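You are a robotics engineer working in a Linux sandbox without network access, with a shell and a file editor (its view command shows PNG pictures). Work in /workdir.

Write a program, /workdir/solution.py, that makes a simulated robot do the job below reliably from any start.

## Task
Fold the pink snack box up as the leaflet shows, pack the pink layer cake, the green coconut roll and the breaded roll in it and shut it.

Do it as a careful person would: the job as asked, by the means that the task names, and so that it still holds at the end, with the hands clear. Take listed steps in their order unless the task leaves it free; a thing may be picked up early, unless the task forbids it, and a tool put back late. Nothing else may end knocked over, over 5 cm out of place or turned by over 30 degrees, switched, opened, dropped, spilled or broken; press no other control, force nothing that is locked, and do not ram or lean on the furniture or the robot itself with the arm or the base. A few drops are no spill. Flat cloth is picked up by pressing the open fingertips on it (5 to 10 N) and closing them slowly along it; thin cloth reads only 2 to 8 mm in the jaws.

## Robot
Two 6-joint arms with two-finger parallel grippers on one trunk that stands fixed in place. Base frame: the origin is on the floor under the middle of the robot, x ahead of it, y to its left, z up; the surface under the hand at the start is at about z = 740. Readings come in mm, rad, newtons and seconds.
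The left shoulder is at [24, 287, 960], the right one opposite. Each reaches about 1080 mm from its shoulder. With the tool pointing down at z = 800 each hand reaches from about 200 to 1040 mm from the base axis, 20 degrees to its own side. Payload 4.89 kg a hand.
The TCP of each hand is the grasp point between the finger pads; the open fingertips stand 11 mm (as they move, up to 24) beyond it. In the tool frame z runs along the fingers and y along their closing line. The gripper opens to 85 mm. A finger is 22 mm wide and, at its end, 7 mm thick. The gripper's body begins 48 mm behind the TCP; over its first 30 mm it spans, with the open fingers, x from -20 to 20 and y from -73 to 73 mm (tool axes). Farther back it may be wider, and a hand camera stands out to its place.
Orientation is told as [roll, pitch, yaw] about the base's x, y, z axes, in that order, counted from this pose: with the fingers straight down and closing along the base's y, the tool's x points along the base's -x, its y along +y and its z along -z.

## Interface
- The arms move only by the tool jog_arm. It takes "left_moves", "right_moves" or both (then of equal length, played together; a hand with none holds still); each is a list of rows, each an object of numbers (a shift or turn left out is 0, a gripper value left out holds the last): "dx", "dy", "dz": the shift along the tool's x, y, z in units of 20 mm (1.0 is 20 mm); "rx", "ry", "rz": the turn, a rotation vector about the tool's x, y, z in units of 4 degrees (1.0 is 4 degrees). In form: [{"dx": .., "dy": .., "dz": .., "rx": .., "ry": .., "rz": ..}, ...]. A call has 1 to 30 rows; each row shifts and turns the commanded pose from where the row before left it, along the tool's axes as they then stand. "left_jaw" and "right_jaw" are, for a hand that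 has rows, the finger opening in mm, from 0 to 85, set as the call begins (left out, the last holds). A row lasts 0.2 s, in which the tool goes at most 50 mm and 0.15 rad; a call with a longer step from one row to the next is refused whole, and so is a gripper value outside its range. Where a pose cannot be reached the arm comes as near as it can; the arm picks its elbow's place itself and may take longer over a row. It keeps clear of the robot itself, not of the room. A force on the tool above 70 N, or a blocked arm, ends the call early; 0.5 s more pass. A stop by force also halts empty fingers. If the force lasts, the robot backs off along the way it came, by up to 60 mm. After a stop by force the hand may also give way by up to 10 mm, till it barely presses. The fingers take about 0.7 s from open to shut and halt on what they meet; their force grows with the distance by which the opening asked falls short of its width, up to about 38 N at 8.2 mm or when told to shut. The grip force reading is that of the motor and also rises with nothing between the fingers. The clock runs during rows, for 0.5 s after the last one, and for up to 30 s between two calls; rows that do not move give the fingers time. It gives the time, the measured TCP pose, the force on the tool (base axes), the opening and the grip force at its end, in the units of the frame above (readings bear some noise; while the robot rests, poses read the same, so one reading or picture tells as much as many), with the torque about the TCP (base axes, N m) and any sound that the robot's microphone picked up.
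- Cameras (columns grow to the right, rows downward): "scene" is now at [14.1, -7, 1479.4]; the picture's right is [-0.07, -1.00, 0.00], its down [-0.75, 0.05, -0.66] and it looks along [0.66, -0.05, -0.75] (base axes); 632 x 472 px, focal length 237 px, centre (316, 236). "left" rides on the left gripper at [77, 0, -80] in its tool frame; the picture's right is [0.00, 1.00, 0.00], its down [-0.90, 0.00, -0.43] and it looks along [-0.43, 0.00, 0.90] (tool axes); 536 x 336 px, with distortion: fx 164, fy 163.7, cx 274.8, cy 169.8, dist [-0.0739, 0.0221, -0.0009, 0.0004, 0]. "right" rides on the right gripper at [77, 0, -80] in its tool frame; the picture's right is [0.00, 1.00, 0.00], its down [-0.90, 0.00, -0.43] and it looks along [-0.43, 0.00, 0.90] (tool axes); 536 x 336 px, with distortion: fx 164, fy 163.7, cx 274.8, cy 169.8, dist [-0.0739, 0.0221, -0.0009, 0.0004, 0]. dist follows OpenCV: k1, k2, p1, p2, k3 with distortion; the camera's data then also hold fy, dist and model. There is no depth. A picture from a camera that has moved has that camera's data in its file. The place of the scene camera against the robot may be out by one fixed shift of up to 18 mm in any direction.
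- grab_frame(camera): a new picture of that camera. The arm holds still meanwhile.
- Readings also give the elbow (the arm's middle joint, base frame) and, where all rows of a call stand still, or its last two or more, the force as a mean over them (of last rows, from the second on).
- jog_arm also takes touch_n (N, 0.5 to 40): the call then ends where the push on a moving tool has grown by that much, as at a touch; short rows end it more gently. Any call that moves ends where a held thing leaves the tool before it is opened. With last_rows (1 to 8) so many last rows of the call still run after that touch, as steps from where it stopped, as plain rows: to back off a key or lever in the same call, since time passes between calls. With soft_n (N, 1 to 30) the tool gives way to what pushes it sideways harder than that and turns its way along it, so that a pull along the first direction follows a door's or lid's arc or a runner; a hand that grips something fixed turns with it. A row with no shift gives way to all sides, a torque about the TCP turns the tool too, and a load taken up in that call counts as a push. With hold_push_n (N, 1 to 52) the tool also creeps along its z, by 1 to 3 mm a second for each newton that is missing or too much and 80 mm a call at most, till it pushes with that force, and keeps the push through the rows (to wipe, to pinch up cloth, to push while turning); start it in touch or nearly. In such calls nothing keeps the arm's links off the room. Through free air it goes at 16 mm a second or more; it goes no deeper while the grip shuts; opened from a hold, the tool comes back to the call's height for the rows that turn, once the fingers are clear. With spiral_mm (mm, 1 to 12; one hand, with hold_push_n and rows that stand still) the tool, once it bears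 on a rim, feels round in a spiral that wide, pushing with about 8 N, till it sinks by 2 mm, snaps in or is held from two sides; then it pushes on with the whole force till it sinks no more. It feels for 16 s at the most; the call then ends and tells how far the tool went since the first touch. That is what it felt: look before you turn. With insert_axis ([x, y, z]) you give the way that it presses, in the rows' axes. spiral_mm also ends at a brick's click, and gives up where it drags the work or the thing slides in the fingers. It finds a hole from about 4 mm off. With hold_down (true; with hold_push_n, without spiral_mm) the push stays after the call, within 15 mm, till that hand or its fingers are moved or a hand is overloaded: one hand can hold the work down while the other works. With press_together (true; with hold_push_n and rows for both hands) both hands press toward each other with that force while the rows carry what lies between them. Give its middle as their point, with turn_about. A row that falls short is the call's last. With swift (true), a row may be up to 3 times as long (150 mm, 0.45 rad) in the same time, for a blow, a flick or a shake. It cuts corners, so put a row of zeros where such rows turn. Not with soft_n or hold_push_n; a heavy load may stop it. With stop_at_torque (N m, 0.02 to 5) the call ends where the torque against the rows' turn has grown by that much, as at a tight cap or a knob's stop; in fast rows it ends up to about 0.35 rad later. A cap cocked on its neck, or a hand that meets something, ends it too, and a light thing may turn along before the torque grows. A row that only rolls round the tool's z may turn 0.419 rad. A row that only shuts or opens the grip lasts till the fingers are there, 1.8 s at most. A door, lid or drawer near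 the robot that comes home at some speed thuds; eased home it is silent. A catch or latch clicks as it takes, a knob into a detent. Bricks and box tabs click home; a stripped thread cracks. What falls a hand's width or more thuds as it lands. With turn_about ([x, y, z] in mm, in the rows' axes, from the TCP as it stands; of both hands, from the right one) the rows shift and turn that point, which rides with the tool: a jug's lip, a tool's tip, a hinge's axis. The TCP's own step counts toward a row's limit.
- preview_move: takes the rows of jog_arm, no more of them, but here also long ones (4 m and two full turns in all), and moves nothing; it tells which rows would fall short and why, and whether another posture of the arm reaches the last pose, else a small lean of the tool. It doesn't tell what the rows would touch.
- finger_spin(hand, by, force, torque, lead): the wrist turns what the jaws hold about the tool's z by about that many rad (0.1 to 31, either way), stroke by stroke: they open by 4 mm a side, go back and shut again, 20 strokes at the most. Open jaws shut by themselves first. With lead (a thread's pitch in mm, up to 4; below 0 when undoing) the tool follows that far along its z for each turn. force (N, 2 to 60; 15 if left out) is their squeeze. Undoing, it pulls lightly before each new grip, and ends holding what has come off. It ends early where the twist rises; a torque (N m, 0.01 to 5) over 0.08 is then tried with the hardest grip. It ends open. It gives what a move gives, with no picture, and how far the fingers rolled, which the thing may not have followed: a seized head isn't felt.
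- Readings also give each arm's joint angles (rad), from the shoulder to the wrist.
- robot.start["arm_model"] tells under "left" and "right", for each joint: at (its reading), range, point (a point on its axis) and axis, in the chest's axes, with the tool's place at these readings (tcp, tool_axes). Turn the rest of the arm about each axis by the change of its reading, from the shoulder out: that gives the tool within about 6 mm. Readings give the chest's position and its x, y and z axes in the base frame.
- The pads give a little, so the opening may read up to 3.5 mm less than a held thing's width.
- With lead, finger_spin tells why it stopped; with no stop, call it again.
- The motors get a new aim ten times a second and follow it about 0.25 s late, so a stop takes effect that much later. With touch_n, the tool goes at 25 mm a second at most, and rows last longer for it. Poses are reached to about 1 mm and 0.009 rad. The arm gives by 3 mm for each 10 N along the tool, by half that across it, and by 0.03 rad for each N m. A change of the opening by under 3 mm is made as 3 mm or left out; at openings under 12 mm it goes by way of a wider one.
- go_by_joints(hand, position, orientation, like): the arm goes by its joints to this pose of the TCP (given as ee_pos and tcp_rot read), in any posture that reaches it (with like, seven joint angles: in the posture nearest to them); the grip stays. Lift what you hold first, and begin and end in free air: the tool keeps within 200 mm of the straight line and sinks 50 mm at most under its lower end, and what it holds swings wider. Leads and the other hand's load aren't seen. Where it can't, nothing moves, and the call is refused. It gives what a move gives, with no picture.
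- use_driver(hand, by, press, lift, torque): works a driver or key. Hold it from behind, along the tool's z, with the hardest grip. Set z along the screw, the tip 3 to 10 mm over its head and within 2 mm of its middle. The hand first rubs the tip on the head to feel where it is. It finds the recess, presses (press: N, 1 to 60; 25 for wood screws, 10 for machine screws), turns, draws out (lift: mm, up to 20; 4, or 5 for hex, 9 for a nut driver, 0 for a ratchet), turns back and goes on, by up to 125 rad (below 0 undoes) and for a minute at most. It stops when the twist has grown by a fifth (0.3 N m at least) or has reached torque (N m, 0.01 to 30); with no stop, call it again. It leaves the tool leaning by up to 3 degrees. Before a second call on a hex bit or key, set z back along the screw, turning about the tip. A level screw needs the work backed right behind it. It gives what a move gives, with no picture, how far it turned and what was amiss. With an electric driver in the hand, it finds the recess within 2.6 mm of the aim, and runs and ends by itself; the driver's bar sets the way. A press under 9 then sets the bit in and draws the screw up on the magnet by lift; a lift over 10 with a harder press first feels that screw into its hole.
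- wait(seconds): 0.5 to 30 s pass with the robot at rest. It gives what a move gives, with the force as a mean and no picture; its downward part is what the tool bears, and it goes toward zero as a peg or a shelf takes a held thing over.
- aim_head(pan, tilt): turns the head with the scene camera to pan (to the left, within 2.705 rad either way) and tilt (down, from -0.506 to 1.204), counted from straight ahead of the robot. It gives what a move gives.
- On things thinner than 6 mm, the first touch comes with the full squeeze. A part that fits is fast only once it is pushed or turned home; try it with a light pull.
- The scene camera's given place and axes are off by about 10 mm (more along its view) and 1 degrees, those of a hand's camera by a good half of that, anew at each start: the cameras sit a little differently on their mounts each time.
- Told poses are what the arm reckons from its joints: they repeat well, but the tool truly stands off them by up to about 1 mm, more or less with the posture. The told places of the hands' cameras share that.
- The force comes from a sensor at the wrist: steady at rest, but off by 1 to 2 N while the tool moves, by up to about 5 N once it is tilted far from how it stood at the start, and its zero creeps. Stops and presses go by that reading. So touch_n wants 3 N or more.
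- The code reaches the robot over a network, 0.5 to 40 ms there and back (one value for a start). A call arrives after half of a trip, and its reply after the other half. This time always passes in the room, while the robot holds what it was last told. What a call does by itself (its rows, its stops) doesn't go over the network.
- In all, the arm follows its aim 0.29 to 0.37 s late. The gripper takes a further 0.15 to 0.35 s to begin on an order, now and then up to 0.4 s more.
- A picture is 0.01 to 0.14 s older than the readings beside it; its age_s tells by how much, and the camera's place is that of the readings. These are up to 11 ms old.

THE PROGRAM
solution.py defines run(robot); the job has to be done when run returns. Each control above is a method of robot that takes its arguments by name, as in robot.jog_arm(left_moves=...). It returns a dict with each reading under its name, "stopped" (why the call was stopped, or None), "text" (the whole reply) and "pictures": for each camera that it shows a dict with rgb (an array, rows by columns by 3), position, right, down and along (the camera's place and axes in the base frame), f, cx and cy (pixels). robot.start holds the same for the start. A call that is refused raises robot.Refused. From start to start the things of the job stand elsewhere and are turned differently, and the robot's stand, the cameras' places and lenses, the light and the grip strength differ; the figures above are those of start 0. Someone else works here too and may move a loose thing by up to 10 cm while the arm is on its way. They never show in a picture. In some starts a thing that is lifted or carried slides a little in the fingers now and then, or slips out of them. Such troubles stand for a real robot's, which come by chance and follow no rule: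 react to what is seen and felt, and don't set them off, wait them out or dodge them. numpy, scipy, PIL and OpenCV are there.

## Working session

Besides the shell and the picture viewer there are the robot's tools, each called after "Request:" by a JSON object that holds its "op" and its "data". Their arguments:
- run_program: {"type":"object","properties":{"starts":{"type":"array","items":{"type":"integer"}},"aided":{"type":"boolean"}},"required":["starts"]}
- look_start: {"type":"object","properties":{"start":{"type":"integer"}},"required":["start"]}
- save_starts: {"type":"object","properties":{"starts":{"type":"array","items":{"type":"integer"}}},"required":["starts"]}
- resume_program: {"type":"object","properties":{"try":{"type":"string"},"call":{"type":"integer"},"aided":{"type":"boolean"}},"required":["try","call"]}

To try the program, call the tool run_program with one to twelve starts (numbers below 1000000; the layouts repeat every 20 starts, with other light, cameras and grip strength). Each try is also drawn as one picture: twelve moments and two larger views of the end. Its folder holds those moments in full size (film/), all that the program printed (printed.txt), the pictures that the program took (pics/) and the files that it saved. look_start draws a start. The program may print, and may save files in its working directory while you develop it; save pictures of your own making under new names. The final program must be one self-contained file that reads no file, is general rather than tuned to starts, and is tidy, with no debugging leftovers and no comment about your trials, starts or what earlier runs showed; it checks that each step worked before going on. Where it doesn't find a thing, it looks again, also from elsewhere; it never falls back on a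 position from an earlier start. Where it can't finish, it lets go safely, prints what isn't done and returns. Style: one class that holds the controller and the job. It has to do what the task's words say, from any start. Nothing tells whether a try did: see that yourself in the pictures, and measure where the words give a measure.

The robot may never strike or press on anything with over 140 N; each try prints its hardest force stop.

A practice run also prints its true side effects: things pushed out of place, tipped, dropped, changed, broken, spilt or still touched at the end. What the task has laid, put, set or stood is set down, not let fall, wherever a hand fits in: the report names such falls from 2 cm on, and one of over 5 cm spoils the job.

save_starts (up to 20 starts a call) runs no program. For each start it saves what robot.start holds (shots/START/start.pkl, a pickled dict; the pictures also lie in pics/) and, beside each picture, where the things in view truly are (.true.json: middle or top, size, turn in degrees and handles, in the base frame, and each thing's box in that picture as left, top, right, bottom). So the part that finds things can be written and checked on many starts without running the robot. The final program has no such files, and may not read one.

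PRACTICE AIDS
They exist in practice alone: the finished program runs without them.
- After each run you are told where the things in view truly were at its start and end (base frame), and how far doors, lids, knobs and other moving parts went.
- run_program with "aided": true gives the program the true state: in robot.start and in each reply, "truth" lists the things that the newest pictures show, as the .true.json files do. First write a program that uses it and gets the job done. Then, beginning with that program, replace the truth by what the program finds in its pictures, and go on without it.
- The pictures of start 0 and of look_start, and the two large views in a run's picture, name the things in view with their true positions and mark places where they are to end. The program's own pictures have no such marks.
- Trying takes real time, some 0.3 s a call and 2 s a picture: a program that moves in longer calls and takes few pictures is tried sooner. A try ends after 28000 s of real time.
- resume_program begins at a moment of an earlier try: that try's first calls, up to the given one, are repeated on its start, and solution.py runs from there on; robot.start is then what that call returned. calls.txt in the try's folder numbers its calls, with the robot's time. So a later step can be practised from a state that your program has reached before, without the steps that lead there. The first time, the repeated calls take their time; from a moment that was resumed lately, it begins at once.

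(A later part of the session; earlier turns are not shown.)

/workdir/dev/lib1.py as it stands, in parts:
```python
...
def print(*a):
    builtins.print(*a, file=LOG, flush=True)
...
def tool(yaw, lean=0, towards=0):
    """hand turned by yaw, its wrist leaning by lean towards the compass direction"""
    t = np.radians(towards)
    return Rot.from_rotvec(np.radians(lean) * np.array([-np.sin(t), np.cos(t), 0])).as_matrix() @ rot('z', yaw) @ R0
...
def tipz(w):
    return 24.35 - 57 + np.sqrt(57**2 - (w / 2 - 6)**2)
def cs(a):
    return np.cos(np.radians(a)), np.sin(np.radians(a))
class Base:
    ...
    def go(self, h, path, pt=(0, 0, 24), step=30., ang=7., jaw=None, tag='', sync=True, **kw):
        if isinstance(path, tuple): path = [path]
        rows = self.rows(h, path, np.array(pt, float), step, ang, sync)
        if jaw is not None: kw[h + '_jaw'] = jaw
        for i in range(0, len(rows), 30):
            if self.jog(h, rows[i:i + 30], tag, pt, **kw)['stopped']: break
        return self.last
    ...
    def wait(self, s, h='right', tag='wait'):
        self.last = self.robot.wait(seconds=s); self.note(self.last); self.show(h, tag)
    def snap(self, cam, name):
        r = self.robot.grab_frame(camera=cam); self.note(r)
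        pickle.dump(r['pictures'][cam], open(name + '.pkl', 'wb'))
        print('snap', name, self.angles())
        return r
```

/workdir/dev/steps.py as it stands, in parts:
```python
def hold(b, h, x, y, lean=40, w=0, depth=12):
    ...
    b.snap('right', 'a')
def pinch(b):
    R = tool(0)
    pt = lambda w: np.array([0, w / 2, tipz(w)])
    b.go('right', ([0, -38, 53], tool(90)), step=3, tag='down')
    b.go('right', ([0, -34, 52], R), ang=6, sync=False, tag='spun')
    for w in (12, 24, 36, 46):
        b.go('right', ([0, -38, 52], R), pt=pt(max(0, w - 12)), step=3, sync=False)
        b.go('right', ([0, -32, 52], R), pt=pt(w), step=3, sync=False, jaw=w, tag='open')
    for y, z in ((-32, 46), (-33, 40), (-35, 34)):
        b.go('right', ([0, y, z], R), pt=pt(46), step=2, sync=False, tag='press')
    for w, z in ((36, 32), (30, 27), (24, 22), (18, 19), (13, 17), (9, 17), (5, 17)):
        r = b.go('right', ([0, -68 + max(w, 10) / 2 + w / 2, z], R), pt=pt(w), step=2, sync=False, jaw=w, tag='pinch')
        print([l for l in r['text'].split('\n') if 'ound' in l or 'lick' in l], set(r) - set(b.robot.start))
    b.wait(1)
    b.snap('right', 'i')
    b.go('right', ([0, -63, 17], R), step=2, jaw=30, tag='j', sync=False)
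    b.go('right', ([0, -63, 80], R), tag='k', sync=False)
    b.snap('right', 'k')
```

Request:
{"op": "resume_program", "data": {"try": "019_start19", "call": 56, "aided": true}}

```text
start 19: the program ran to its end; ended at 197 s after 25 calls; force stops 0; side effects: kue box is still touched; picture: runs/020_start19/film.png
truly, at the start (base frame, mm): pink snack box middle [595.0, 20.0, 741.0], turned 2.0 degrees; pink layer cake middle [575.0, -220.0, 754.0], turned -97.0 degrees; pink snack box inside top [595.0, 21.0, 743.0], turned 2.0 degrees; green coconut roll middle [650.0, -224.0, 755.0], turned -93.0 degrees; breaded roll middle [725.0, -228.0, 755.0], turned -89.0 degrees; pink snack box back wall middle [591.0, 111.0, 741.0], turned to -0.0 degrees (shut 90.0, open 0.0); pink snack box left back ear middle [480.0, 106.0, 741.0], turned to 0.0 degrees (shut 90.0, open 0.0); pink snack box lid middle [588.0, 198.0, 741.0], turned to -0.0 degrees (shut 90.0, open 0.0); steel cake dish middle [650.0, -224.0, 744.0], turned -93.0 degrees; pink snack box left lid wing middle [487.0, 196.0, 741.0], turned to 0.0 degrees (shut 90.0, open 0.0); pink snack box left side middle [483.0, 15.0, 741.0], turned to -0.0 degrees (shut 90.0, open 0.0); square bamboo tray middle [638.0, -480.0, 751.0], turned -90.0 degrees; pink snack box right back ear middle [703.0, 115.0, 741.0], turned to 0.0 degrees (shut 90.0, open 0.0); pink snack box lid flap middle [584.0, 280.0, 741.0], turned to 0.0 degrees (shut 90.0, open 0.0); pink snack box right lid wing middle [688.0, 205.0, 741.0], turned to 0.0 degrees (shut 90.0, open 0.0); pink snack box inner wall middle [601.0, -128.0, 741.0], turned to -0.0 degrees (shut 90.0, open 0.0)
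truly, at the end (base frame, mm): pink snack box middle [620.0, 66.0, 741.0], turned 1.0 degrees; pink layer cake middle [575.0, -220.0, 754.0], turned -97.0 degrees; pink snack box inside top [620.0, 68.0, 743.0], turned 1.0 degrees; green coconut roll middle [650.0, -224.0, 755.0], turned -93.0 degrees; breaded roll middle [725.0, -228.0, 755.0], turned -89.0 degrees; pink snack box inner wall middle [621.0, -9.0, 802.0], turned to 34.2 degrees (shut 90.0, open 0.0); pink snack box wall top middle [621.0, -30.0, 784.0], turned to 57.0 degrees (shut 90.0, open 0.0); pink snack box back wall middle [619.0, 158.0, 742.0], turned to 0.0 degrees (shut 90.0, open 0.0); pink snack box front wall middle [621.0, -16.0, 761.0], turned to 52.1 degrees (shut 90.0, open 0.0); pink snack box left side middle [533.0, 65.0, 767.0], turned to 90.2 degrees (shut 90.0, open 0.0); pink snack box right front ear middle [678.0, 2.0, 766.0], turned to 87.6 degrees (shut 90.0, open 0.0); pink snack box right side middle [706.0, 67.0, 767.0], turned to 90.3 degrees (shut 90.0, open 0.0); pink snack box left front ear middle [564.0, 1.0, 766.0], turned to 87.6 degrees (shut 90.0, open 0.0); pink snack box left back ear middle [519.0, 152.0, 767.0], turned to -28.9 degrees (shut 90.0, open 0.0); pink snack box right back ear middle [719.0, 155.0, 767.0], turned to -29.9 degrees (shut 90.0, open 0.0); pink snack box lid middle [618.0, 244.0, 742.0], turned to -0.0 degrees (shut 90.0, open 0.0)
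truly, parts that move: pink snack box back wall turns from 90 (shut) to 0 (open) degrees: -0 at the start, -0 to -0 on the way, 0 at the end; pink snack box left back ear turns from 90 (shut) to 0 (open) degrees: 0 at the start, -55.1 to 0.1 on the way, -28.9 at the end; pink snack box lid turns from 90 (shut) to 0 (open) degrees: -0 at the start, -0 to -0 on the way, -0 at the end; pink snack box left lid wing turns from 90 (shut) to 0 (open) degrees: 0 at the start, 0 to 0 on the way, 0 at the end; pink snack box left side turns from 90 (shut) to 0 (open) degrees: -0 at the start, -0 to 153.6 on the way, 90.2 at the end; pink snack box right back ear turns from 90 (shut) to 0 (open) degrees: 0 at the start, -57.8 to 0 on the way, -29.9 at the end; pink snack box lid flap turns from 90 (shut) to 0 (open) degrees: 0 at the start, 0 to 0 on the way, 0 at the end; pink snack box right lid wing turns from 90 (shut) to 0 (open) degrees: 0 at the start, 0 to 0 on the way, 0 at the end
```

```bash
cd /workdir && dev/pr 1 400 | sed 's/LBE=[-0-9.]* RBE=[-0-9.]* //' | grep -v '^\[\] '; dev/mont
```

```text
/workdir/runs/020_start19
158.8 down r [ 0.7 -39.8 55.7] Fl [ 1. 5.6 27.2] Fr [-2. -7.7 17. ] w 0.0 LS=83.6 RS=83.6 LFE=98.4 RFE=98.7 FW=91.3 WT=56.5 IW=33.6 box [620, 66, 741.0] 1.0 0 
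162.5 spun r [ 1.5 -34.2 52.1] Fl [ 0.1 5.1 27.9] Fr [ 3.2 -0.9 9.6] w 0.0 LS=84.5 RS=84.6 LFE=97.8 RFE=98.0 FW=91.0 WT=56.8 IW=42.2 box [620, 66, 741.0] 1.0 0 
165.4 open r [ 0.5 -31.1 49.6] Fl [-0.1 5.2 28.1] Fr [0. 0.9 5.3] w 12.3 LS=86.1 RS=86.1 LFE=89.0 RFE=89.0 FW=85.2 WT=70.2 IW=37.8 box [620, 66, 741.0] 1.0 0 
168.2 open r [ 0.4 -29.6 49.6] Fl [-0.1 4.9 28. ] Fr [-0.2 3.3 4.7] w 25.3 LS=86.3 RS=86.3 LFE=88.7 RFE=88.7 FW=82.6 WT=70.5 IW=36.1 box [620, 66, 741.0] 1.0 0 
170.6 open r [ -0.3 -30.1 49.5] Fl [ 0.2 4.7 27.5] Fr [-0.6 1.8 4.6] w 37.6 LS=86.7 RS=86.7 LFE=88.6 RFE=88.6 FW=81.0 WT=70.7 IW=37.2 box [620, 66, 741.0] 1.0 0 
173.1 open r [ 0.3 -31.3 50.1] Fl [-0.2 4.3 28. ] Fr [0. 0.6 6.6] w 48.1 LS=87.0 RS=87.0 LFE=88.5 RFE=88.5 FW=79.9 WT=72.7 IW=34.7 box [620, 65, 741.0] 1.0 0 
175.1 press r [ 0.4 -31.8 43.9] Fl [ 0.1 3.9 28. ] Fr [0.4 0.3 6.6] w 48.8 LS=88.2 RS=88.2 LFE=89.2 RFE=89.2 FW=85.7 WT=80.8 IW=31.7 box [620, 65, 741.0] 1.0 0 
176.5 press r [ 0.4 -32.2 38.1] Fl [-0.3 4.2 27.9] Fr [0.8 0.1 6.4] w 49.6 LS=89.0 RS=89.0 LFE=91.7 RFE=91.7 FW=89.0 WT=88.5 IW=31.7 box [620, 65, 741.0] 1.0 0 
177.9 press r [ 0.3 -34.2 32.9] Fl [-0.1 4.1 27.5] Fr [ 0.1 -0. 7.7] w 50.0 LS=90.2 RS=90.2 LFE=91.2 RFE=91.1 FW=89.8 WT=96.3 IW=33.2 box [620, 65, 741.0] 1.0 0 
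180.2 pinch r [ 0.6 -38. 35.5] Fl [ 0.8 6.6 27.4] Fr [ -4.3 -21. 20.2] w 42.8 LS=90.3 RS=90.3 LFE=92.4 RFE=92.1 FW=90.8 WT=96.4 IW=31.4 box [620, 66, 741.0] 1.0 0 
181.4 pinch r [ 0.7 -44.6 31.4] Fl [ 1.1 6.9 27.2] Fr [ -5.2 -22.3 22.3] w 41.6 LS=90.4 RS=90.4 LFE=92.9 RFE=92.7 FW=90.8 WT=96.8 IW=45.6 box [620, 66, 741.0] 1.0 0 
182.6 pinch r [ 1.1 -49.8 24.7] Fl [ 0.9 7.9 27.6] Fr [ -4.8 -22.4 17.6] w 42.4 LS=90.4 RS=90.4 LFE=92.4 RFE=92.4 FW=90.8 WT=97.2 IW=59.2 box [620, 67, 741.0] 1.0 0 
183.8 pinch r [ 1.1 -52.7 23.7] Fl [ 1. 8.2 27.1] Fr [ -5.2 -14.7 21.3] w 42.8 LS=90.4 RS=90.4 LFE=92.4 RFE=92.4 FW=90.8 WT=97.2 IW=59.2 box [620, 67, 741.0] 1.0 0 
184.8 pinch r [ 0.9 -55.1 23.1] Fl [ 1.2 7.8 26.9] Fr [-4. -9.8 24.3] w 42.8 LS=90.4 RS=90.4 LFE=92.4 RFE=92.4 FW=90.7 WT=97.2 IW=59.3 box [620, 67, 741.0] 1.0 0 
185.7 pinch r [ 1. -57.2 23. ] Fl [ 0.8 7.8 27.1] Fr [-1.9 -3.9 22.6] w 42.8 LS=90.4 RS=90.4 LFE=92.3 RFE=92.3 FW=90.7 WT=97.1 IW=59.4 box [620, 67, 741.0] 1.0 0 
191.3 pinch r [ 1.1 -59.4 23. ] Fl [ 1.1 7.5 27.2] Fr [-2.1 -4.1 22.6] w 42.8 LS=90.4 RS=90.4 LFE=92.2 RFE=92.2 FW=90.7 WT=96.6 IW=60.2 box [620, 67, 741.0] 1.0 0 
192.8 wait r [ 1.1 -61.9 23.2] Fl [ 1. 7.9 26.9] Fr [-1.7 -4.3 22.5] w 42.8 LS=90.4 RS=90.4 LFE=92.2 RFE=92.2 FW=90.7 WT=96.6 IW=60.3 box [620, 67, 741.0] 1.0 0 
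snap i LS=90.4 RS=90.4 LFE=92.2 RFE=92.2 FW=90.7 WT=96.6 IW=60.3 box [620, 67, 741.0] 1.0 0
195.1 j r [ 1.3 -62. 25.4] Fl [ 1.5 7.3 26.7] Fr [-3.6 -5.1 28.2] w 40.9 LS=90.4 RS=90.4 LFE=92.1 RFE=92.1 FW=90.6 WT=96.4 IW=60.5 box [620, 67, 741.0] 1.0 0 
196.7 k r [ 0.2 -62.8 73.2] Fl [-0.6 0.6 4.7] Fr [-0.3 0.7 -0.2] w 29.6 LS=90.2 RS=90.3 LFE=87.6 RFE=87.6 FW=52.1 WT=57.0 IW=34.2 box [620, 66, 741.0] 1.0 0 stopped in row 3 (right hand): the held thing left the tool; the comma 
snap k LS=90.2 RS=90.3 LFE=87.6 RFE=87.6 FW=52.1 WT=57.0 IW=34.2 box [620, 66, 741.0] 1.0 0
```

View /workdir/v/a.png

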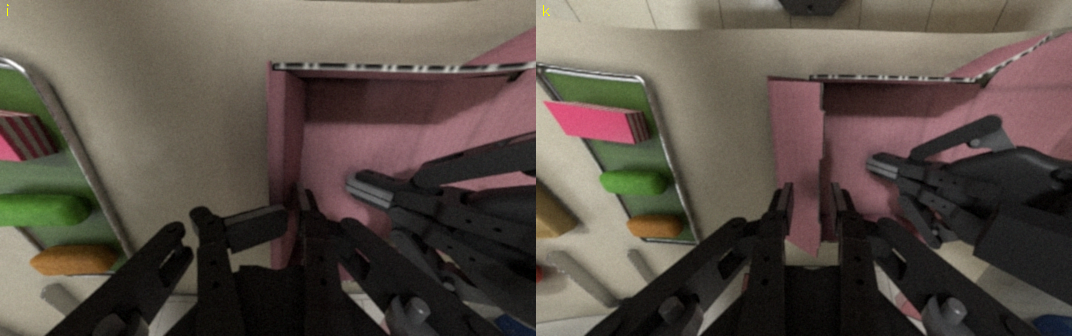

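```bash
cd /workdir && python3 - <<'EOF'
s=open('dev/steps.py').read()
i=s.index("def pinch(b)")
s=s[:i]+'''def pinch(b):
    T = lambda L: tool(0, L, -90)
    pt = lambda w: np.array([0, w / 2, tipz(w)])
    b.go('right', [([0, -75, 120], T(0)), ([0, -90, 90], T(35))], jaw=56, pt=pt(56))
    b.go('right', [([0, -66, 70], T(35)), ([0, -45, 66], T(33))], pt=pt(56), step=5, tag='a')
    b.go('right', [([0, -27, 53], T(30))], pt=pt(56), step=4, sync=False, tag='b')
    b.go('right', [([0, -28, 40], T(22))], pt=pt(48), jaw=48, step=3, sync=False, tag='c')
    for w, z, L in ((40, 32, 14), (32, 26, 6), (24, 22, 0), (18, 20, 0), (13, 19, 0), (9, 19, 0), (5, 19, 0)):
        r = b.go('right', ([0, -68.5 + max(w, 10) / 2 * cs(L)[0] + w / 2 * cs(L)[0], z], T(L)), pt=pt(w), step=2, sync=False, jaw=w, tag='pinch')
        print([l for l in r['text'].split('\\n') if 'ound' in l or 'lick' in l], set(r) - set(b.robot.start))
    b.wait(1)
    b.snap('right', 'i')
    b.go('right', ([0, -63, 19], T(0)), step=2, jaw=30, tag='j', sync=False)
    b.go('right', ([0, -63, 80], T(0)), tag='k', sync=False)
    b.snap('right', 'k')
'''
open('dev/steps.py','w').write(s)
EOF
cat dev/lib1.py dev/steps.py > solution.py; cat >> solution.py <<'EOF'
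def run(robot):
    b = Base(robot)
    hold(b, 'left', 0, 15)
    pinch(b)
EOF
```

```text
(no output)
```

Request:
{"op": "resume_program", "data": {"try": "020_start19", "call": 81, "aided": true}}

```text
start 19: the program ran to its end; ended at 223 s after 19 calls; force stops 0; side effects: kue box is still touched; picture: runs/021_start19/film.png
truly, at the start (base frame, mm): pink snack box middle [595.0, 20.0, 741.0], turned 2.0 degrees; pink layer cake middle [575.0, -220.0, 754.0], turned -97.0 degrees; pink snack box inside top [595.0, 21.0, 743.0], turned 2.0 degrees; green coconut roll middle [650.0, -224.0, 755.0], turned -93.0 degrees; breaded roll middle [725.0, -228.0, 755.0], turned -89.0 degrees; pink snack box back wall middle [591.0, 111.0, 741.0], turned to -0.0 degrees (shut 90.0, open 0.0); pink snack box left back ear middle [480.0, 106.0, 741.0], turned to 0.0 degrees (shut 90.0, open 0.0); pink snack box lid middle [588.0, 198.0, 741.0], turned to -0.0 degrees (shut 90.0, open 0.0); steel cake dish middle [650.0, -224.0, 744.0], turned -93.0 degrees; pink snack box left lid wing middle [487.0, 196.0, 741.0], turned to 0.0 degrees (shut 90.0, open 0.0); pink snack box left side middle [483.0, 15.0, 741.0], turned to -0.0 degrees (shut 90.0, open 0.0); square bamboo tray middle [638.0, -480.0, 751.0], turned -90.0 degrees; pink snack box right back ear middle [703.0, 115.0, 741.0], turned to 0.0 degrees (shut 90.0, open 0.0); pink snack box lid flap middle [584.0, 280.0, 741.0], turned to 0.0 degrees (shut 90.0, open 0.0); pink snack box right lid wing middle [688.0, 205.0, 741.0], turned to 0.0 degrees (shut 90.0, open 0.0); pink snack box inner wall middle [601.0, -128.0, 741.0], turned to -0.0 degrees (shut 90.0, open 0.0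)
truly, at the end (base frame, mm): pink snack box middle [621.0, 66.0, 741.0], turned 0.0 degrees; pink layer cake middle [575.0, -220.0, 754.0], turned -97.0 degrees; pink snack box inside top [621.0, 68.0, 743.0], turned 0.0 degrees; green coconut roll middle [650.0, -224.0, 755.0], turned -93.0 degrees; breaded roll middle [725.0, -228.0, 755.0], turned -89.0 degrees; pink snack box inner wall middle [621.0, -12.0, 802.0], turned to 63.4 degrees (shut 90.0, open 0.0); pink snack box wall top middle [621.0, -32.0, 784.0], turned to 28.6 degrees (shut 90.0, open 0.0); pink snack box back wall middle [620.0, 158.0, 742.0], turned to 0.1 degrees (shut 90.0, open 0.0); pink snack box front wall middle [621.0, -16.0, 761.0], turned to 52.0 degrees (shut 90.0, open 0.0); pink snack box right side middle [706.0, 66.0, 767.0], turned to 91.7 degrees (shut 90.0, open 0.0); pink snack box left side middle [535.0, 66.0, 767.0], turned to 91.5 degrees (shut 90.0, open 0.0); pink snack box right front ear middle [677.0, 3.0, 766.0], turned to 88.5 degrees (shut 90.0, open 0.0); pink snack box left front ear middle [564.0, 2.0, 766.0], turned to 88.5 degrees (shut 90.0, open 0.0); pink snack box right back ear middle [720.0, 154.0, 767.0], turned to -29.6 degrees (shut 90.0, open 0.0); pink snack box left back ear middle [521.0, 154.0, 767.0], turned to -29.4 degrees (shut 90.0, open 0.0); pink snack box lid middle [620.0, 245.0, 742.0], turned to -0.1 degrees (shut 90.0, open 0.0)
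truly, parts that move: pink snack box back wall turns from 90 (shut) to 0 (open) degrees: -0 at the start, -0 to 0.1 on the way, 0.1 at the end; pink snack box left back ear turns from 90 (shut) to 0 (open) degrees: 0 at the start, -29.4 to 0 on the way, -29.4 at the end; pink snack box lid turns from 90 (shut) to 0 (open) degrees: -0 at the start, -0.1 to -0 on the way, -0.1 at the end; pink snack box left lid wing turns from 90 (shut) to 0 (open) degrees: 0 at the start, 0 to 0 on the way, 0 at the end; pink snack box left side turns from 90 (shut) to 0 (open) degrees: -0 at the start, -0 to 91.5 on the way, 91.5 at the end; pink snack box right back ear turns from 90 (shut) to 0 (open) degrees: 0 at the start, -29.9 to 0 on the way, -29.6 at the end; pink snack box lid flap turns from 90 (shut) to 0 (open) degrees: 0 at the start, 0 to 0 on the way, 0 at the end; pink snack box right lid wing turns from 90 (shut) to 0 (open) degrees: 0 at the start, 0 to 0 on the way, 0 at the end
```

```bash
cd /workdir && tail -3 runs/020_start19/calls.txt | cut -c1-150; dev/pr 1 400 | sed 's/LBE=[-0-9.]* RBE=[-0-9.]* //' | grep -v '^\[\] '; dev/mont
```

```text
79 195.1 s jog_arm
80 196.7 s jog_arm
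81 196.7 s grab_frame
/workdir/runs/021_start19
200.4 hold l [ 0.4 14.9 1.8] Fl [-7.1 -0.9 28.8] Fr [0.1 0.7 0. ] w 0.0 LS=90.2 RS=90.3 LFE=87.6 RFE=87.6 FW=52.1 WT=57.0 IW=34.2 box [620, 66, 741.0] 1.0 0 
205.4 a r [ 0.2 -45.3 65.8] Fl [-6.2 -0.7 28.8] Fr [ 0.1 -2. 0.6] w 56.4 LS=90.0 RS=90.2 LFE=88.1 RFE=88.2 FW=63.4 WT=62.9 IW=34.9 box [620, 66, 741.0] 1.0 0 
208.0 b r [ 0. -28.2 52.8] Fl [-6.2 -0.1 29.3] Fr [ 0.1 -6.4 1.4] w 57.6 LS=90.0 RS=90.2 LFE=88.4 RFE=88.4 FW=67.6 WT=57.2 IW=35.9 box [620, 66, 741.0] 1.0 0 
209.4 c r [ 0.1 -30.3 42. ] Fl [-4.4 0.9 28.5] Fr [ 0.2 -8.2 6.2] w 53.6 LS=90.0 RS=90.1 LFE=88.3 RFE=88.4 FW=67.1 WT=56.0 IW=48.2 box [620, 66, 741.0] 1.0 0 
211.3 pinch r [ 0.3 -31.8 34.6] Fl [-4.6 1. 28.5] Fr [-0.8 -6.6 6.3] w 48.8 LS=90.0 RS=90.1 LFE=88.7 RFE=88.8 FW=74.2 WT=15.0 IW=93.6 box [621, 66, 741.0] 1.0 0 
213.1 pinch r [ 0.1 -37.6 27.6] Fl [-4.4 0.8 28.4] Fr [-1.1 -3.4 4.1] w 47.7 LS=90.0 RS=90.1 LFE=88.8 RFE=88.8 FW=75.7 WT=10.3 IW=105.0 box [621, 66, 741.0] 1.0 0 
214.3 pinch r [ 0.1 -45. 22.5] Fl [-4.7 0.8 28.5] Fr [ 1.7 -1.3 2.2] w 47.1 LS=90.0 RS=90.1 LFE=88.7 RFE=88.8 FW=74.7 WT=14.5 IW=107.7 box [621, 66, 741.0] 1.0 0 
215.3 pinch r [ 0.1 -48.1 22.1] Fl [-4.6 1.2 29.1] Fr [2.3 5.1 5.3] w 47.1 LS=90.0 RS=90.1 LFE=88.7 RFE=88.8 FW=74.7 WT=14.5 IW=107.7 box [621, 66, 741.0] 1.0 0 
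216.4 pinch r [ 0.2 -50.7 22.2] Fl [-3.9 0. 28.5] Fr [ 1.1 12.6 6.3] w 47.1 LS=90.0 RS=90.1 LFE=88.7 RFE=88.8 FW=74.5 WT=14.6 IW=107.7 box [621, 66, 741.0] 1.0 0 
217.2 pinch r [ 0.5 -53.4 22.3] Fl [-3.9 -2.4 28.3] Fr [ 2. 14.5 5.1] w 47.1 LS=90.0 RS=90.1 LFE=88.7 RFE=88.8 FW=74.3 WT=14.6 IW=107.6 box [621, 66, 741.0] 1.0 0 
218.0 pinch r [ 0.7 -55.6 22.4] Fl [-4. -2.4 28.7] Fr [ 1.7 13.5 5.7] w 47.1 LS=90.0 RS=90.1 LFE=88.7 RFE=88.8 FW=74.2 WT=14.6 IW=107.6 box [621, 65, 741.0] 1.0 0 
219.5 wait r [ 0.7 -58.3 22.6] Fl [-4.2 -2.7 28.8] Fr [ 2.3 12.7 6.6] w 47.1 LS=90.0 RS=90.2 LFE=88.7 RFE=88.8 FW=74.2 WT=14.5 IW=107.7 box [621, 65, 741.0] 1.0 0 
snap i LS=90.0 RS=90.2 LFE=88.7 RFE=88.8 FW=74.1 WT=14.5 IW=107.7 box [621, 65, 741.0] 1.0 0
220.8 j r [ 0.7 -58.3 22.5] Fl [-3.4 -2.9 28.1] Fr [ 0.4 10.2 5.9] w 47.1 LS=90.0 RS=90.2 LFE=88.7 RFE=88.8 FW=74.2 WT=14.3 IW=107.9 box [621, 65, 741.0] 1.0 0 
222.6 k r [ 0.5 -63.2 78.7] Fl [-1.3 -0.1 4.3] Fr [0. 0.6 0. ] w 30.4 LS=91.5 RS=91.7 LFE=88.5 RFE=88.5 FW=52.0 WT=28.6 IW=63.4 box [621, 66, 741.0] 0.0 0 stopped in row 3 (right hand): the held thing left the tool; the comma 
snap k LS=91.5 RS=91.7 LFE=88.5 RFE=88.5 FW=52.0 WT=28.6 IW=63.4 box [621, 66, 741.0] 0.0 0
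```

```bash
cd /workdir && python3 - <<'EOF'
s=open('dev/steps.py').read()
i=s.index("def pinch(b)")
s=s[:i]+'''def pinch(b):
    T = lambda L: tool(0, L, -90)
    pt = lambda w: np.array([0, -w / 2, tipz(w)])
    b.go('right', [([0, -130, 120], T(0)), ([0, -135, 50], T(40)), ([0, -115, 32], T(45))], jaw=56, pt=pt(56))
    b.go('right', [([0, -95, 33], T(45)), ([0, -80, 38], T(42))], pt=pt(56), step=5, tag='a')
    b.go('right', [([0, -68, 38], T(40))], pt=pt(56), step=4, sync=False, tag='b')
    for w, z, L in ((48, 36, 28), (42, 32, 18), (36, 28, 10), (30, 24, 4), (24, 22, 0), (18, 20, 0), (13, 20, 0), (9, 20, 0), (5, 20, 0)):
        r = b.go('right', ([0, -68 + max(0, 10 - w) / 2, z], T(L)), pt=pt(w), step=2, ang=4, sync=False, jaw=w, tag='pinch')
        print([l for l in r['text'].split('\\n') if 'ound' in l or 'lick' in l], set(r) - set(b.robot.start))
    b.wait(1)
    b.snap('right', 'i')
    b.go('right', ([0, -63, 19], T(0)), step=2, jaw=30, tag='j', sync=False)
    b.go('right', ([0, -63, 80], T(0)), tag='k', sync=False)
    b.snap('right', 'k')
'''
open('dev/steps.py','w').write(s)
EOF
cat dev/lib1.py dev/steps.py > solution.py; cat >> solution.py <<'EOF'
def run(robot):
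    b = Base(robot)
    hold(b, 'left', 0, 15)
    pinch(b)
EOF
```

```text
(no output)
```

Request:
{"op": "resume_program", "data": {"try": "020_start19", "call": 81, "aided": true}}

```text
start 19: the program ran to its end; ended at 222 s after 20 calls; force stops 0; side effects: kue box is still touched; picture: runs/022_start19/film.png
truly, at the start (base frame, mm): pink snack box middle [595.0, 20.0, 741.0], turned 2.0 degrees; pink layer cake middle [575.0, -220.0, 754.0], turned -97.0 degrees; pink snack box inside top [595.0, 21.0, 743.0], turned 2.0 degrees; green coconut roll middle [650.0, -224.0, 755.0], turned -93.0 degrees; breaded roll middle [725.0, -228.0, 755.0], turned -89.0 degrees; pink snack box back wall middle [591.0, 111.0, 741.0], turned to -0.0 degrees (shut 90.0, open 0.0); pink snack box left back ear middle [480.0, 106.0, 741.0], turned to 0.0 degrees (shut 90.0, open 0.0); pink snack box lid middle [588.0, 198.0, 741.0], turned to -0.0 degrees (shut 90.0, open 0.0); steel cake dish middle [650.0, -224.0, 744.0], turned -93.0 degrees; pink snack box left lid wing middle [487.0, 196.0, 741.0], turned to 0.0 degrees (shut 90.0, open 0.0); pink snack box left side middle [483.0, 15.0, 741.0], turned to -0.0 degrees (shut 90.0, open 0.0); square bamboo tray middle [638.0, -480.0, 751.0], turned -90.0 degrees; pink snack box right back ear middle [703.0, 115.0, 741.0], turned to 0.0 degrees (shut 90.0, open 0.0); pink snack box lid flap middle [584.0, 280.0, 741.0], turned to 0.0 degrees (shut 90.0, open 0.0); pink snack box right lid wing middle [688.0, 205.0, 741.0], turned to 0.0 degrees (shut 90.0, open 0.0); pink snack box inner wall middle [601.0, -128.0, 741.0], turned to -0.0 degrees (shut 90.0, open 0.0)
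truly, at the end (base frame, mm): pink snack box middle [620.0, 66.0, 741.0], turned 1.0 degrees; pink layer cake middle [575.0, -220.0, 754.0], turned -97.0 degrees; pink snack box inside top [620.0, 67.0, 743.0], turned 1.0 degrees; green coconut roll middle [650.0, -224.0, 755.0], turned -93.0 degrees; breaded roll middle [725.0, -228.0, 755.0], turned -89.0 degrees; pink snack box inner wall middle [621.0, -8.0, 800.0], turned to 39.3 degrees (shut 90.0, open 0.0); pink snack box wall top middle [621.0, -30.0, 784.0], turned to 57.0 degrees (shut 90.0, open 0.0); pink snack box back wall middle [619.0, 157.0, 742.0], turned to 0.0 degrees (shut 90.0, open 0.0); pink snack box front wall middle [621.0, -16.0, 761.0], turned to 52.1 degrees (shut 90.0, open 0.0); pink snack box right side middle [707.0, 67.0, 767.0], turned to 90.1 degrees (shut 90.0, open 0.0); pink snack box left side middle [534.0, 65.0, 767.0], turned to 90.0 degrees (shut 90.0, open 0.0); pink snack box left front ear middle [564.0, 0.0, 767.0], turned to 87.3 degrees (shut 90.0, open 0.0); pink snack box right front ear middle [678.0, 2.0, 766.0], turned to 87.4 degrees (shut 90.0, open 0.0); pink snack box right back ear middle [720.0, 154.0, 767.0], turned to -29.9 degrees (shut 90.0, open 0.0); pink snack box left back ear middle [519.0, 152.0, 766.0], turned to -28.8 degrees (shut 90.0, open 0.0); pink snack box lid middle [618.0, 244.0, 742.0], turned to -0.0 degrees (shut 90.0, open 0.0)
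truly, parts that move: pink snack box back wall turns from 90 (shut) to 0 (open) degrees: -0 at the start, -0 to -0 on the way, 0 at the end; pink snack box left back ear turns from 90 (shut) to 0 (open) degrees: 0 at the start, -28.9 to 0 on the way, -28.8 at the end; pink snack box lid turns from 90 (shut) to 0 (open) degrees: -0 at the start, -0 to -0 on the way, -0 at the end; pink snack box left lid wing turns from 90 (shut) to 0 (open) degrees: 0 at the start, 0 to 0 on the way, 0 at the end; pink snack box left side turns from 90 (shut) to 0 (open) degrees: -0 at the start, -0 to 90.2 on the way, 90 at the end; pink snack box right back ear turns from 90 (shut) to 0 (open) degrees: 0 at the start, -29.9 to 0 on the way, -29.9 at the end; pink snack box lid flap turns from 90 (shut) to 0 (open) degrees: 0 at the start, 0 to 0 on the way, 0 at the end; pink snack box right lid wing turns from 90 (shut) to 0 (open) degrees: 0 at the start, 0 to 0 on the way, 0 at the end
```

```bash
cd /workdir && dev/pr 1 400 | sed 's/LBE=[-0-9.]* RBE=[-0-9.]* //' | grep -v '^\[\] '; dev/mont
```

```text
/workdir/runs/022_start19
200.4 hold l [ 0.3 14.3 1.6] Fl [-3.5 -1.2 26.1] Fr [-0.2 0.9 -0.2] w 0.0 LS=90.2 RS=90.3 LFE=87.6 RFE=87.6 FW=52.0 WT=57.0 IW=34.2 box [620, 66, 741.0] 1.0 0 
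205.2 a r [ -0. -80.5 37.6] Fl [-3.1 -1.1 26.2] Fr [ 0.5 -3.7 0.2] w 56.8 LS=90.0 RS=90.2 LFE=88.5 RFE=88.5 FW=69.8 WT=57.0 IW=34.2 box [620, 66, 741.0] 1.0 0 
206.5 b r [ 0.3 -68.7 38.1] Fl [-3.1 -1.3 25.8] Fr [-0. -3.9 1.2] w 56.8 LS=90.0 RS=90.2 LFE=89.5 RFE=89.5 FW=87.4 WT=57.0 IW=34.2 box [620, 66, 741.0] 1.0 0 
207.9 pinch r [ 0. -68.2 36.6] Fl [-3.1 -0.7 25.9] Fr [ 1.1 -3.5 0.3] w 48.1 LS=90.0 RS=90.1 LFE=89.5 RFE=89.5 FW=88.5 WT=57.0 IW=34.2 box [620, 66, 741.0] 1.0 0 
209.1 pinch r [ -0.1 -68.2 32.8] Fl [-2.9 -1.2 25.9] Fr [-0.9 -1.9 1.4] w 42.4 LS=90.0 RS=90.1 LFE=89.6 RFE=89.6 FW=88.9 WT=68.6 IW=37.3 box [620, 66, 741.0] 1.0 0 
210.3 pinch r [ 0.1 -68.4 29.1] Fl [-3. 0.5 27. ] Fr [ 0.3 -2.7 3. ] w 34.8 LS=90.0 RS=90.1 LFE=90.0 RFE=90.0 FW=90.5 WT=81.0 IW=42.5 box [620, 66, 741.0] 1.0 0 
212.2 pinch r [ 0. -68.4 24.9] Fl [-2.9 0.7 26.1] Fr [ 1.3 -0.8 3. ] w 29.6 LS=90.0 RS=90.1 LFE=89.7 RFE=89.7 FW=90.1 WT=90.2 IW=49.8 box [620, 66, 741.0] 1.0 0 
213.2 pinch r [ 0.2 -68.3 24.5] Fl [-2.5 0.7 26.3] Fr [-0.5 -1.6 5.5] w 23.6 LS=90.0 RS=90.1 LFE=90.0 RFE=90.0 FW=90.5 WT=96.6 IW=54.1 box [620, 66, 741.0] 1.0 0 
214.2 pinch r [ 0.3 -67.3 23.3] Fl [-2.5 0.8 26.2] Fr [-0.5 1.1 8.1] w 19.9 LS=90.0 RS=90.1 LFE=89.6 RFE=89.6 FW=89.8 WT=96.8 IW=61.1 box [620, 66, 741.0] 1.0 0 
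215.8 pinch r [ 0.1 -65.7 23.3] Fl [-2.2 0.5 25.8] Fr [-2.4 4.7 6.9] w 19.2 LS=90.0 RS=90.1 LFE=89.5 RFE=89.5 FW=88.8 WT=95.6 IW=64.2 box [620, 66, 741.0] 1.0 0 
217.2 pinch r [ 0.1 -64. 23.3] Fl [-2.3 0.3 26. ] Fr [-0.8 7.8 7.1] w 18.4 LS=90.0 RS=90.1 LFE=89.5 RFE=89.5 FW=88.8 WT=92.3 IW=68.8 box [620, 66, 741.0] 1.0 0 
218.1 pinch r [ 0.1 -62.1 23.6] Fl [-2.5 0.2 26. ] Fr [-0.8 6.9 7.3] w 18.4 LS=90.0 RS=90.1 LFE=89.5 RFE=89.5 FW=88.8 WT=91.5 IW=70.0 box [620, 66, 741.0] 1.0 0 
219.6 wait r [ 0.1 -59.8 23.9] Fl [-2.3 0.2 25.7] Fr [-0.4 6.5 7.5] w 18.4 LS=90.0 RS=90.1 LFE=89.5 RFE=89.5 FW=88.8 WT=90.7 IW=71.2 box [620, 66, 741.0] 1.0 0 
snap i LS=90.0 RS=90.1 LFE=89.5 RFE=89.5 FW=88.8 WT=90.7 IW=71.2 box [620, 66, 741.0] 1.0 0
221.0 j r [ 0.1 -62.8 19.7] Fl [-2.6 0.2 26.1] Fr [-0.6 3.1 1.4] w 30.4 LS=90.0 RS=90.1 LFE=89.5 RFE=89.5 FW=88.7 WT=91.5 IW=66.9 box [620, 66, 741.0] 1.0 0 
222.3 k r [ -0.2 -63.4 79.7] Fl [-2.4 0.6 26.1] Fr [-0.2 0.5 -0.2] w 30.0 LS=90.0 RS=90.1 LFE=87.3 RFE=87.4 FW=52.1 WT=57.0 IW=39.3 box [620, 66, 741.0] 1.0 0 
snap k LS=90.0 RS=90.1 LFE=87.3 RFE=87.4 FW=52.1 WT=57.0 IW=39.3 box [620, 66, 741.0] 1.0 0
```

```bash
cd /workdir && python3 - <<'EOF'
s=open('dev/steps.py').read()
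i=s.index("def pinch(b)")
s=s[:i]+'''def tuck(b):
    R = tool(90); pt = np.array([-11, 0, 24])
    def P(phi, rho):
        c, n = cs(phi)
        return ([0, -60 + rho * c - 1.5 * n, 52 + rho * n + 1.5 * c], R)
    for phi in (-15, -30, -45, -60, -68):
        b.go('right', P(phi, min(43, 32 - phi / 5)), pt=pt, step=2, tag='phi%d' % phi, sync=False)
    for y, z in ((-47, 15), (-51, 18), (-55, 21), (-59, 23), (-62, 24), (-62, 18)):
        r = b.go('right', ([0, y, z], R), pt=pt, step=1.5, tag='in', sync=False)
        print([l for l in r['text'].split('\\n') if 'ound' in l or 'lick' in l], set(r) - set(b.robot.start))
    b.go('right', ([0, -45, 20], R), pt=pt, step=3, tag='off', sync=False)
    b.go('right', ([0, -45, 90], R), pt=pt, step=10, tag='up')
    b.snap('right', 'k'); b.snap('left', 'l')
'''
open('dev/steps.py','w').write(s)
EOF
cat dev/lib1.py dev/steps.py > solution.py; cat >> solution.py <<'EOF'
def run(robot):
    b = Base(robot)
    tuck(b)
EOF
```

```text
(no output)
```

Request:
{"op": "resume_program", "data": {"try": "019_start19", "call": 56, "aided": true}}

```text
start 19: the program ran to its end; ended at 179 s after 15 calls; force stops 0; side effects: kue box is still touched; picture: runs/023_start19/film.png
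truly, at the start (base frame, mm): pink snack box middle [595.0, 20.0, 741.0], turned 2.0 degrees; pink layer cake middle [575.0, -220.0, 754.0], turned -97.0 degrees; pink snack box inside top [595.0, 21.0, 743.0], turned 2.0 degrees; green coconut roll middle [650.0, -224.0, 755.0], turned -93.0 degrees; breaded roll middle [725.0, -228.0, 755.0], turned -89.0 degrees; pink snack box back wall middle [591.0, 111.0, 741.0], turned to -0.0 degrees (shut 90.0, open 0.0); pink snack box left back ear middle [480.0, 106.0, 741.0], turned to 0.0 degrees (shut 90.0, open 0.0); pink snack box lid middle [588.0, 198.0, 741.0], turned to -0.0 degrees (shut 90.0, open 0.0); steel cake dish middle [650.0, -224.0, 744.0], turned -93.0 degrees; pink snack box left lid wing middle [487.0, 196.0, 741.0], turned to 0.0 degrees (shut 90.0, open 0.0); pink snack box left side middle [483.0, 15.0, 741.0], turned to -0.0 degrees (shut 90.0, open 0.0); square bamboo tray middle [638.0, -480.0, 751.0], turned -90.0 degrees; pink snack box right back ear middle [703.0, 115.0, 741.0], turned to 0.0 degrees (shut 90.0, open 0.0); pink snack box lid flap middle [584.0, 280.0, 741.0], turned to 0.0 degrees (shut 90.0, open 0.0); pink snack box right lid wing middle [688.0, 205.0, 741.0], turned to 0.0 degrees (shut 90.0, open 0.0); pink snack box inner wall middle [601.0, -128.0, 741.0], turned to -0.0 degrees (shut 90.0, open 0.0)
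truly, at the end (base frame, mm): pink snack box middle [620.0, 44.0, 741.0], turned 0.0 degrees; pink layer cake middle [575.0, -220.0, 754.0], turned -97.0 degrees; pink snack box inside top [620.0, 46.0, 743.0], turned 0.0 degrees; green coconut roll middle [650.0, -224.0, 755.0], turned -93.0 degrees; breaded roll middle [725.0, -228.0, 755.0], turned -89.0 degrees; pink snack box back wall middle [619.0, 136.0, 742.0], turned to 0.2 degrees (shut 90.0, open 0.0); pink snack box inner wall middle [620.0, -31.0, 801.0], turned to 38.1 degrees (shut 90.0, open 0.0); pink snack box left side middle [533.0, 44.0, 767.0], turned to 89.9 degrees (shut 90.0, open 0.0); pink snack box wall top middle [620.0, -52.0, 784.0], turned to 55.7 degrees (shut 90.0, open 0.0); pink snack box right side middle [706.0, 45.0, 767.0], turned to 89.9 degrees (shut 90.0, open 0.0); pink snack box front wall middle [620.0, -38.0, 761.0], turned to 51.9 degrees (shut 90.0, open 0.0); pink snack box right front ear middle [677.0, -20.0, 767.0], turned to 87.3 degrees (shut 90.0, open 0.0); pink snack box left front ear middle [563.0, -20.0, 767.0], turned to 87.3 degrees (shut 90.0, open 0.0); pink snack box left back ear middle [519.0, 132.0, 766.0], turned to -28.9 degrees (shut 90.0, open 0.0); pink snack box right back ear middle [720.0, 132.0, 766.0], turned to -29.9 degrees (shut 90.0, open 0.0); pink snack box lid middle [619.0, 223.0, 742.0], turned to -0.3 degrees (shut 90.0, open 0.0)
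truly, parts that move: pink snack box back wall turns from 90 (shut) to 0 (open) degrees: -0 at the start, -0 to 0.3 on the way, 0.2 at the end; pink snack box left back ear turns from 90 (shut) to 0 (open) degrees: 0 at the start, -28.9 to 0 on the way, -28.9 at the end; pink snack box lid turns from 90 (shut) to 0 (open) degrees: -0 at the start, -0.4 to -0 on the way, -0.3 at the end; pink snack box left lid wing turns from 90 (shut) to 0 (open) degrees: 0 at the start, 0 to 0 on the way, 0 at the end; pink snack box left side turns from 90 (shut) to 0 (open) degrees: -0 at the start, -0 to 90 on the way, 89.9 at the end; pink snack box right back ear turns from 90 (shut) to 0 (open) degrees: 0 at the start, -29.9 to 0 on the way, -29.9 at the end; pink snack box lid flap turns from 90 (shut) to 0 (open) degrees: 0 at the start, 0 to 0 on the way, 0 at the end; pink snack box right lid wing turns from 90 (shut) to 0 (open) degrees: 0 at the start, 0 to 0 on the way, 0 at the end
```

```bash
cd /workdir && dev/pr 1 400 | sed 's/LBE=[-0-9.]* RBE=[-0-9.]* //' | grep -v '^\[\] '; dev/mont
```

```text
/workdir/runs/023_start19
159.8 phi-15 r [ 0.5 -28.9 55. ] Fl [ 1.6 5.6 26.5] Fr [ -6.4 -11.5 31.1] w 0.0 LS=84.0 RS=84.0 LFE=98.7 RFE=98.9 FW=91.3 WT=58.4 IW=33.5 box [620, 66, 741.0] 1.0 0 
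161.7 phi-30 r [ 0.3 -25.1 32.3] Fl [ 1.3 4.9 26.4] Fr [1.3 2.5 3.7] w 0.0 LS=89.6 RS=89.6 LFE=89.5 RFE=89.5 FW=88.4 WT=94.3 IW=53.1 box [620, 66, 741.0] 1.0 0 
163.5 phi-45 r [ 0.3 -27.1 24.1] Fl [ 0.3 4.6 27.6] Fr [-0.6 6.6 7.5] w 0.0 LS=90.0 RS=90.0 LFE=89.5 RFE=89.5 FW=88.8 WT=97.3 IW=61.7 box [620, 66, 741.0] 1.0 0 
165.3 phi-60 r [ 0.5 -29.1 22.8] Fl [ 0.8 -1. 26.5] Fr [-2.1 19.5 21. ] w 0.0 LS=90.0 RS=90.0 LFE=89.5 RFE=89.5 FW=88.8 WT=97.2 IW=62.0 box [620, 64, 741.0] 1.0 0 
166.7 phi-68 r [ 0.4 -30.8 22.5] Fl [ 1.3 -6.5 26.3] Fr [-1.1 25.9 25.2] w 0.0 LS=90.0 RS=90.0 LFE=89.5 RFE=89.5 FW=88.8 WT=96.8 IW=62.6 box [620, 62, 741.0] 1.0 0 
168.2 in r [ 0.6 -35.9 22.3] Fl [ 0.9 -10.4 26.7] Fr [-0.7 26.4 18.4] w 0.0 BW=0.2 LS=90.0 RS=90.0 LFE=89.5 RFE=89.5 LID=-0.3 FW=88.8 WT=96.0 IW=63.7 box [620, 57, 741.0] 1.0 0 
169.6 in r [ 0.4 -39.4 22.5] Fl [ 1.1 -12.6 26.6] Fr [ 0.3 28.2 13.9] w 0.0 BW=0.2 LS=90.0 RS=90.0 LFE=89.5 RFE=89.5 LID=-0.3 FW=88.8 WT=95.2 IW=64.8 box [620, 54, 741.0] 1.0 0 
171.0 in r [ 0.4 -43.9 24. ] Fl [ 0.1 -12.8 27.4] Fr [-0.6 27.1 11. ] w 0.0 BW=0.2 LS=90.0 RS=90.0 LFE=89.5 RFE=89.5 LID=-0.3 FW=88.8 WT=94.6 IW=65.7 box [620, 50, 741.0] 1.0 0 
172.2 in r [ 0.1 -48.2 25.4] Fl [ -0.3 -12.5 27.2] Fr [-0. 26.5 9.7] w 0.0 BW=0.3 LS=89.9 RS=89.9 LFE=89.5 RFE=89.5 LID=-0.3 FW=88.8 WT=94.1 IW=66.4 box [620, 46, 741.0] 0.0 0 
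173.4 in r [ 0. -50.5 26.8] Fl [ 0.1 -12.7 26.9] Fr [-0.6 27. 10.8] w 0.0 BW=0.3 LS=89.9 RS=89.9 LFE=89.5 RFE=89.5 LID=-0.4 FW=88.8 WT=93.6 IW=67.0 box [620, 44, 741.0] 0.0 0 
174.9 in r [ 0. -50.7 26.6] Fl [ 0.6 -12.5 26. ] Fr [-4.6 24.4 24. ] w 0.0 BW=0.3 LS=89.9 RS=89.9 LFE=89.5 RFE=89.5 LID=-0.4 FW=88.8 WT=93.4 IW=67.3 box [620, 44, 741.0] 0.0 0 
176.7 off r [ -0.1 -44.9 15.9] Fl [ -0.6 -11.3 27.4] Fr [1.3 2.3 1.1] w 0.0 BW=0.3 LS=89.9 RS=89.9 LFE=89.5 RFE=89.5 LID=-0.4 FW=88.7 WT=93.9 IW=64.6 box [620, 44, 741.0] 0.0 0 
178.9 up r [ 0.5 -45.9 90. ] Fl [-0.7 -9.8 27.7] Fr [-0.1 0.1 0. ] w 0.0 BW=0.2 LS=89.9 RS=89.9 LFE=87.3 RFE=87.3 LID=-0.3 FW=51.9 WT=55.7 IW=38.1 box [620, 44, 741.0] 0.0 0 
snap k BW=0.2 LS=89.9 RS=89.9 LFE=87.3 RFE=87.3 LID=-0.3 FW=51.9 WT=55.7 IW=38.1 box [620, 44, 741.0] 0.0 0
snap l BW=0.2 LS=89.9 RS=89.9 LFE=87.3 RFE=87.3 LID=-0.3 FW=51.9 WT=55.7 IW=38.1 box [620, 44, 741.0] 0.0 0
```

```bash
cd /workdir && python3 - <<'EOF'
s=open('dev/steps.py').read()
i=s.index("def tuck(b)")
s=s[:i]+s[i:].replace("pt = np.array([-11, 0, 24])","pt = np.array([11, 0, 24])").replace("(-15, -30, -45, -60, -68)","(3, -15, -30, -45, -60, -68)").replace("min(43, 32 - phi / 5)","min(44, 28 - phi / 3)").replace("((-47, 15), (-51, 18), (-55, 21), (-59, 23), (-62, 24), (-62, 18))","((-47, 14), (-51, 17), (-55, 20), (-59, 22), (-62, 23), (-62, 18))")
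open('dev/steps.py','w').write(s)
EOF
cat dev/lib1.py dev/steps.py > solution.py; cat >> solution.py <<'EOF'
def run(robot):
    b = Base(robot)
    tuck(b)
EOF
```

```text
(no output)
```

Request:
{"op": "resume_program", "data": {"try": "019_start19", "call": 56, "aided": true}}

```text
start 19: the program ran to its end; ended at 181 s after 16 calls; force stops 0; side effects: kue box is still touched; picture: runs/024_start19/film.png
truly, at the start (base frame, mm): pink snack box middle [595.0, 20.0, 741.0], turned 2.0 degrees; pink layer cake middle [575.0, -220.0, 754.0], turned -97.0 degrees; pink snack box inside top [595.0, 21.0, 743.0], turned 2.0 degrees; green coconut roll middle [650.0, -224.0, 755.0], turned -93.0 degrees; breaded roll middle [725.0, -228.0, 755.0], turned -89.0 degrees; pink snack box back wall middle [591.0, 111.0, 741.0], turned to -0.0 degrees (shut 90.0, open 0.0); pink snack box left back ear middle [480.0, 106.0, 741.0], turned to 0.0 degrees (shut 90.0, open 0.0); pink snack box lid middle [588.0, 198.0, 741.0], turned to -0.0 degrees (shut 90.0, open 0.0); steel cake dish middle [650.0, -224.0, 744.0], turned -93.0 degrees; pink snack box left lid wing middle [487.0, 196.0, 741.0], turned to 0.0 degrees (shut 90.0, open 0.0); pink snack box left side middle [483.0, 15.0, 741.0], turned to -0.0 degrees (shut 90.0, open 0.0); square bamboo tray middle [638.0, -480.0, 751.0], turned -90.0 degrees; pink snack box right back ear middle [703.0, 115.0, 741.0], turned to 0.0 degrees (shut 90.0, open 0.0); pink snack box lid flap middle [584.0, 280.0, 741.0], turned to 0.0 degrees (shut 90.0, open 0.0); pink snack box right lid wing middle [688.0, 205.0, 741.0], turned to 0.0 degrees (shut 90.0, open 0.0); pink snack box inner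 wall middle [601.0, -128.0, 741.0], turned to -0.0 degrees (shut 90.0, open 0.0)
truly, at the end (base frame, mm): pink snack box middle [620.0, 64.0, 741.0], turned 1.0 degrees; pink layer cake middle [575.0, -220.0, 754.0], turned -97.0 degrees; pink snack box inside top [620.0, 66.0, 743.0], turned 1.0 degrees; green coconut roll middle [650.0, -224.0, 755.0], turned -93.0 degrees; breaded roll middle [725.0, -228.0, 755.0], turned -89.0 degrees; pink snack box inner wall middle [621.0, -12.0, 799.0], turned to 70.1 degrees (shut 90.0, open 0.0); pink snack box back wall middle [619.0, 156.0, 741.0], turned to 0.0 degrees (shut 90.0, open 0.0); pink snack box left side middle [532.0, 63.0, 767.0], turned to 87.8 degrees (shut 90.0, open 0.0); pink snack box right side middle [707.0, 65.0, 767.0], turned to 87.8 degrees (shut 90.0, open 0.0); pink snack box wall top middle [621.0, -34.0, 784.0], turned to 31.7 degrees (shut 90.0, open 0.0); pink snack box left front ear middle [562.0, -2.0, 768.0], turned to 85.7 degrees (shut 90.0, open 0.0); pink snack box front wall middle [621.0, -18.0, 761.0], turned to 51.9 degrees (shut 90.0, open 0.0); pink snack box right front ear middle [679.0, -1.0, 768.0], turned to 85.7 degrees (shut 90.0, open 0.0); pink snack box left back ear middle [518.0, 151.0, 766.0], turned to -28.9 degrees (shut 90.0, open 0.0); pink snack box right back ear middle [720.0, 153.0, 766.0], turned to -29.9 degrees (shut 90.0, open 0.0); pink snack box lid middle [618.0, 242.0, 742.0], turned to -0.0 degrees (shut 90.0, open 0.0)
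truly, parts that move: pink snack box back wall turns from 90 (shut) to 0 (open) degrees: -0 at the start, -0 to -0 on the way, 0 at the end; pink snack box left back ear turns from 90 (shut) to 0 (open) degrees: 0 at the start, -28.9 to 0 on the way, -28.9 at the end; pink snack box lid turns from 90 (shut) to 0 (open) degrees: -0 at the start, -0 to -0 on the way, -0 at the end; pink snack box left lid wing turns from 90 (shut) to 0 (open) degrees: 0 at the start, 0 to 0 on the way, 0 at the end; pink snack box left side turns from 90 (shut) to 0 (open) degrees: -0 at the start, -0 to 87.8 on the way, 87.8 at the end; pink snack box right back ear turns from 90 (shut) to 0 (open) degrees: 0 at the start, -29.9 to 0 on the way, -29.9 at the end; pink snack box lid flap turns from 90 (shut) to 0 (open) degrees: 0 at the start, 0 to 0 on the way, 0 at the end; pink snack box right lid wing turns from 90 (shut) to 0 (open) degrees: 0 at the start, 0 to 0 on the way, 0 at the end
```

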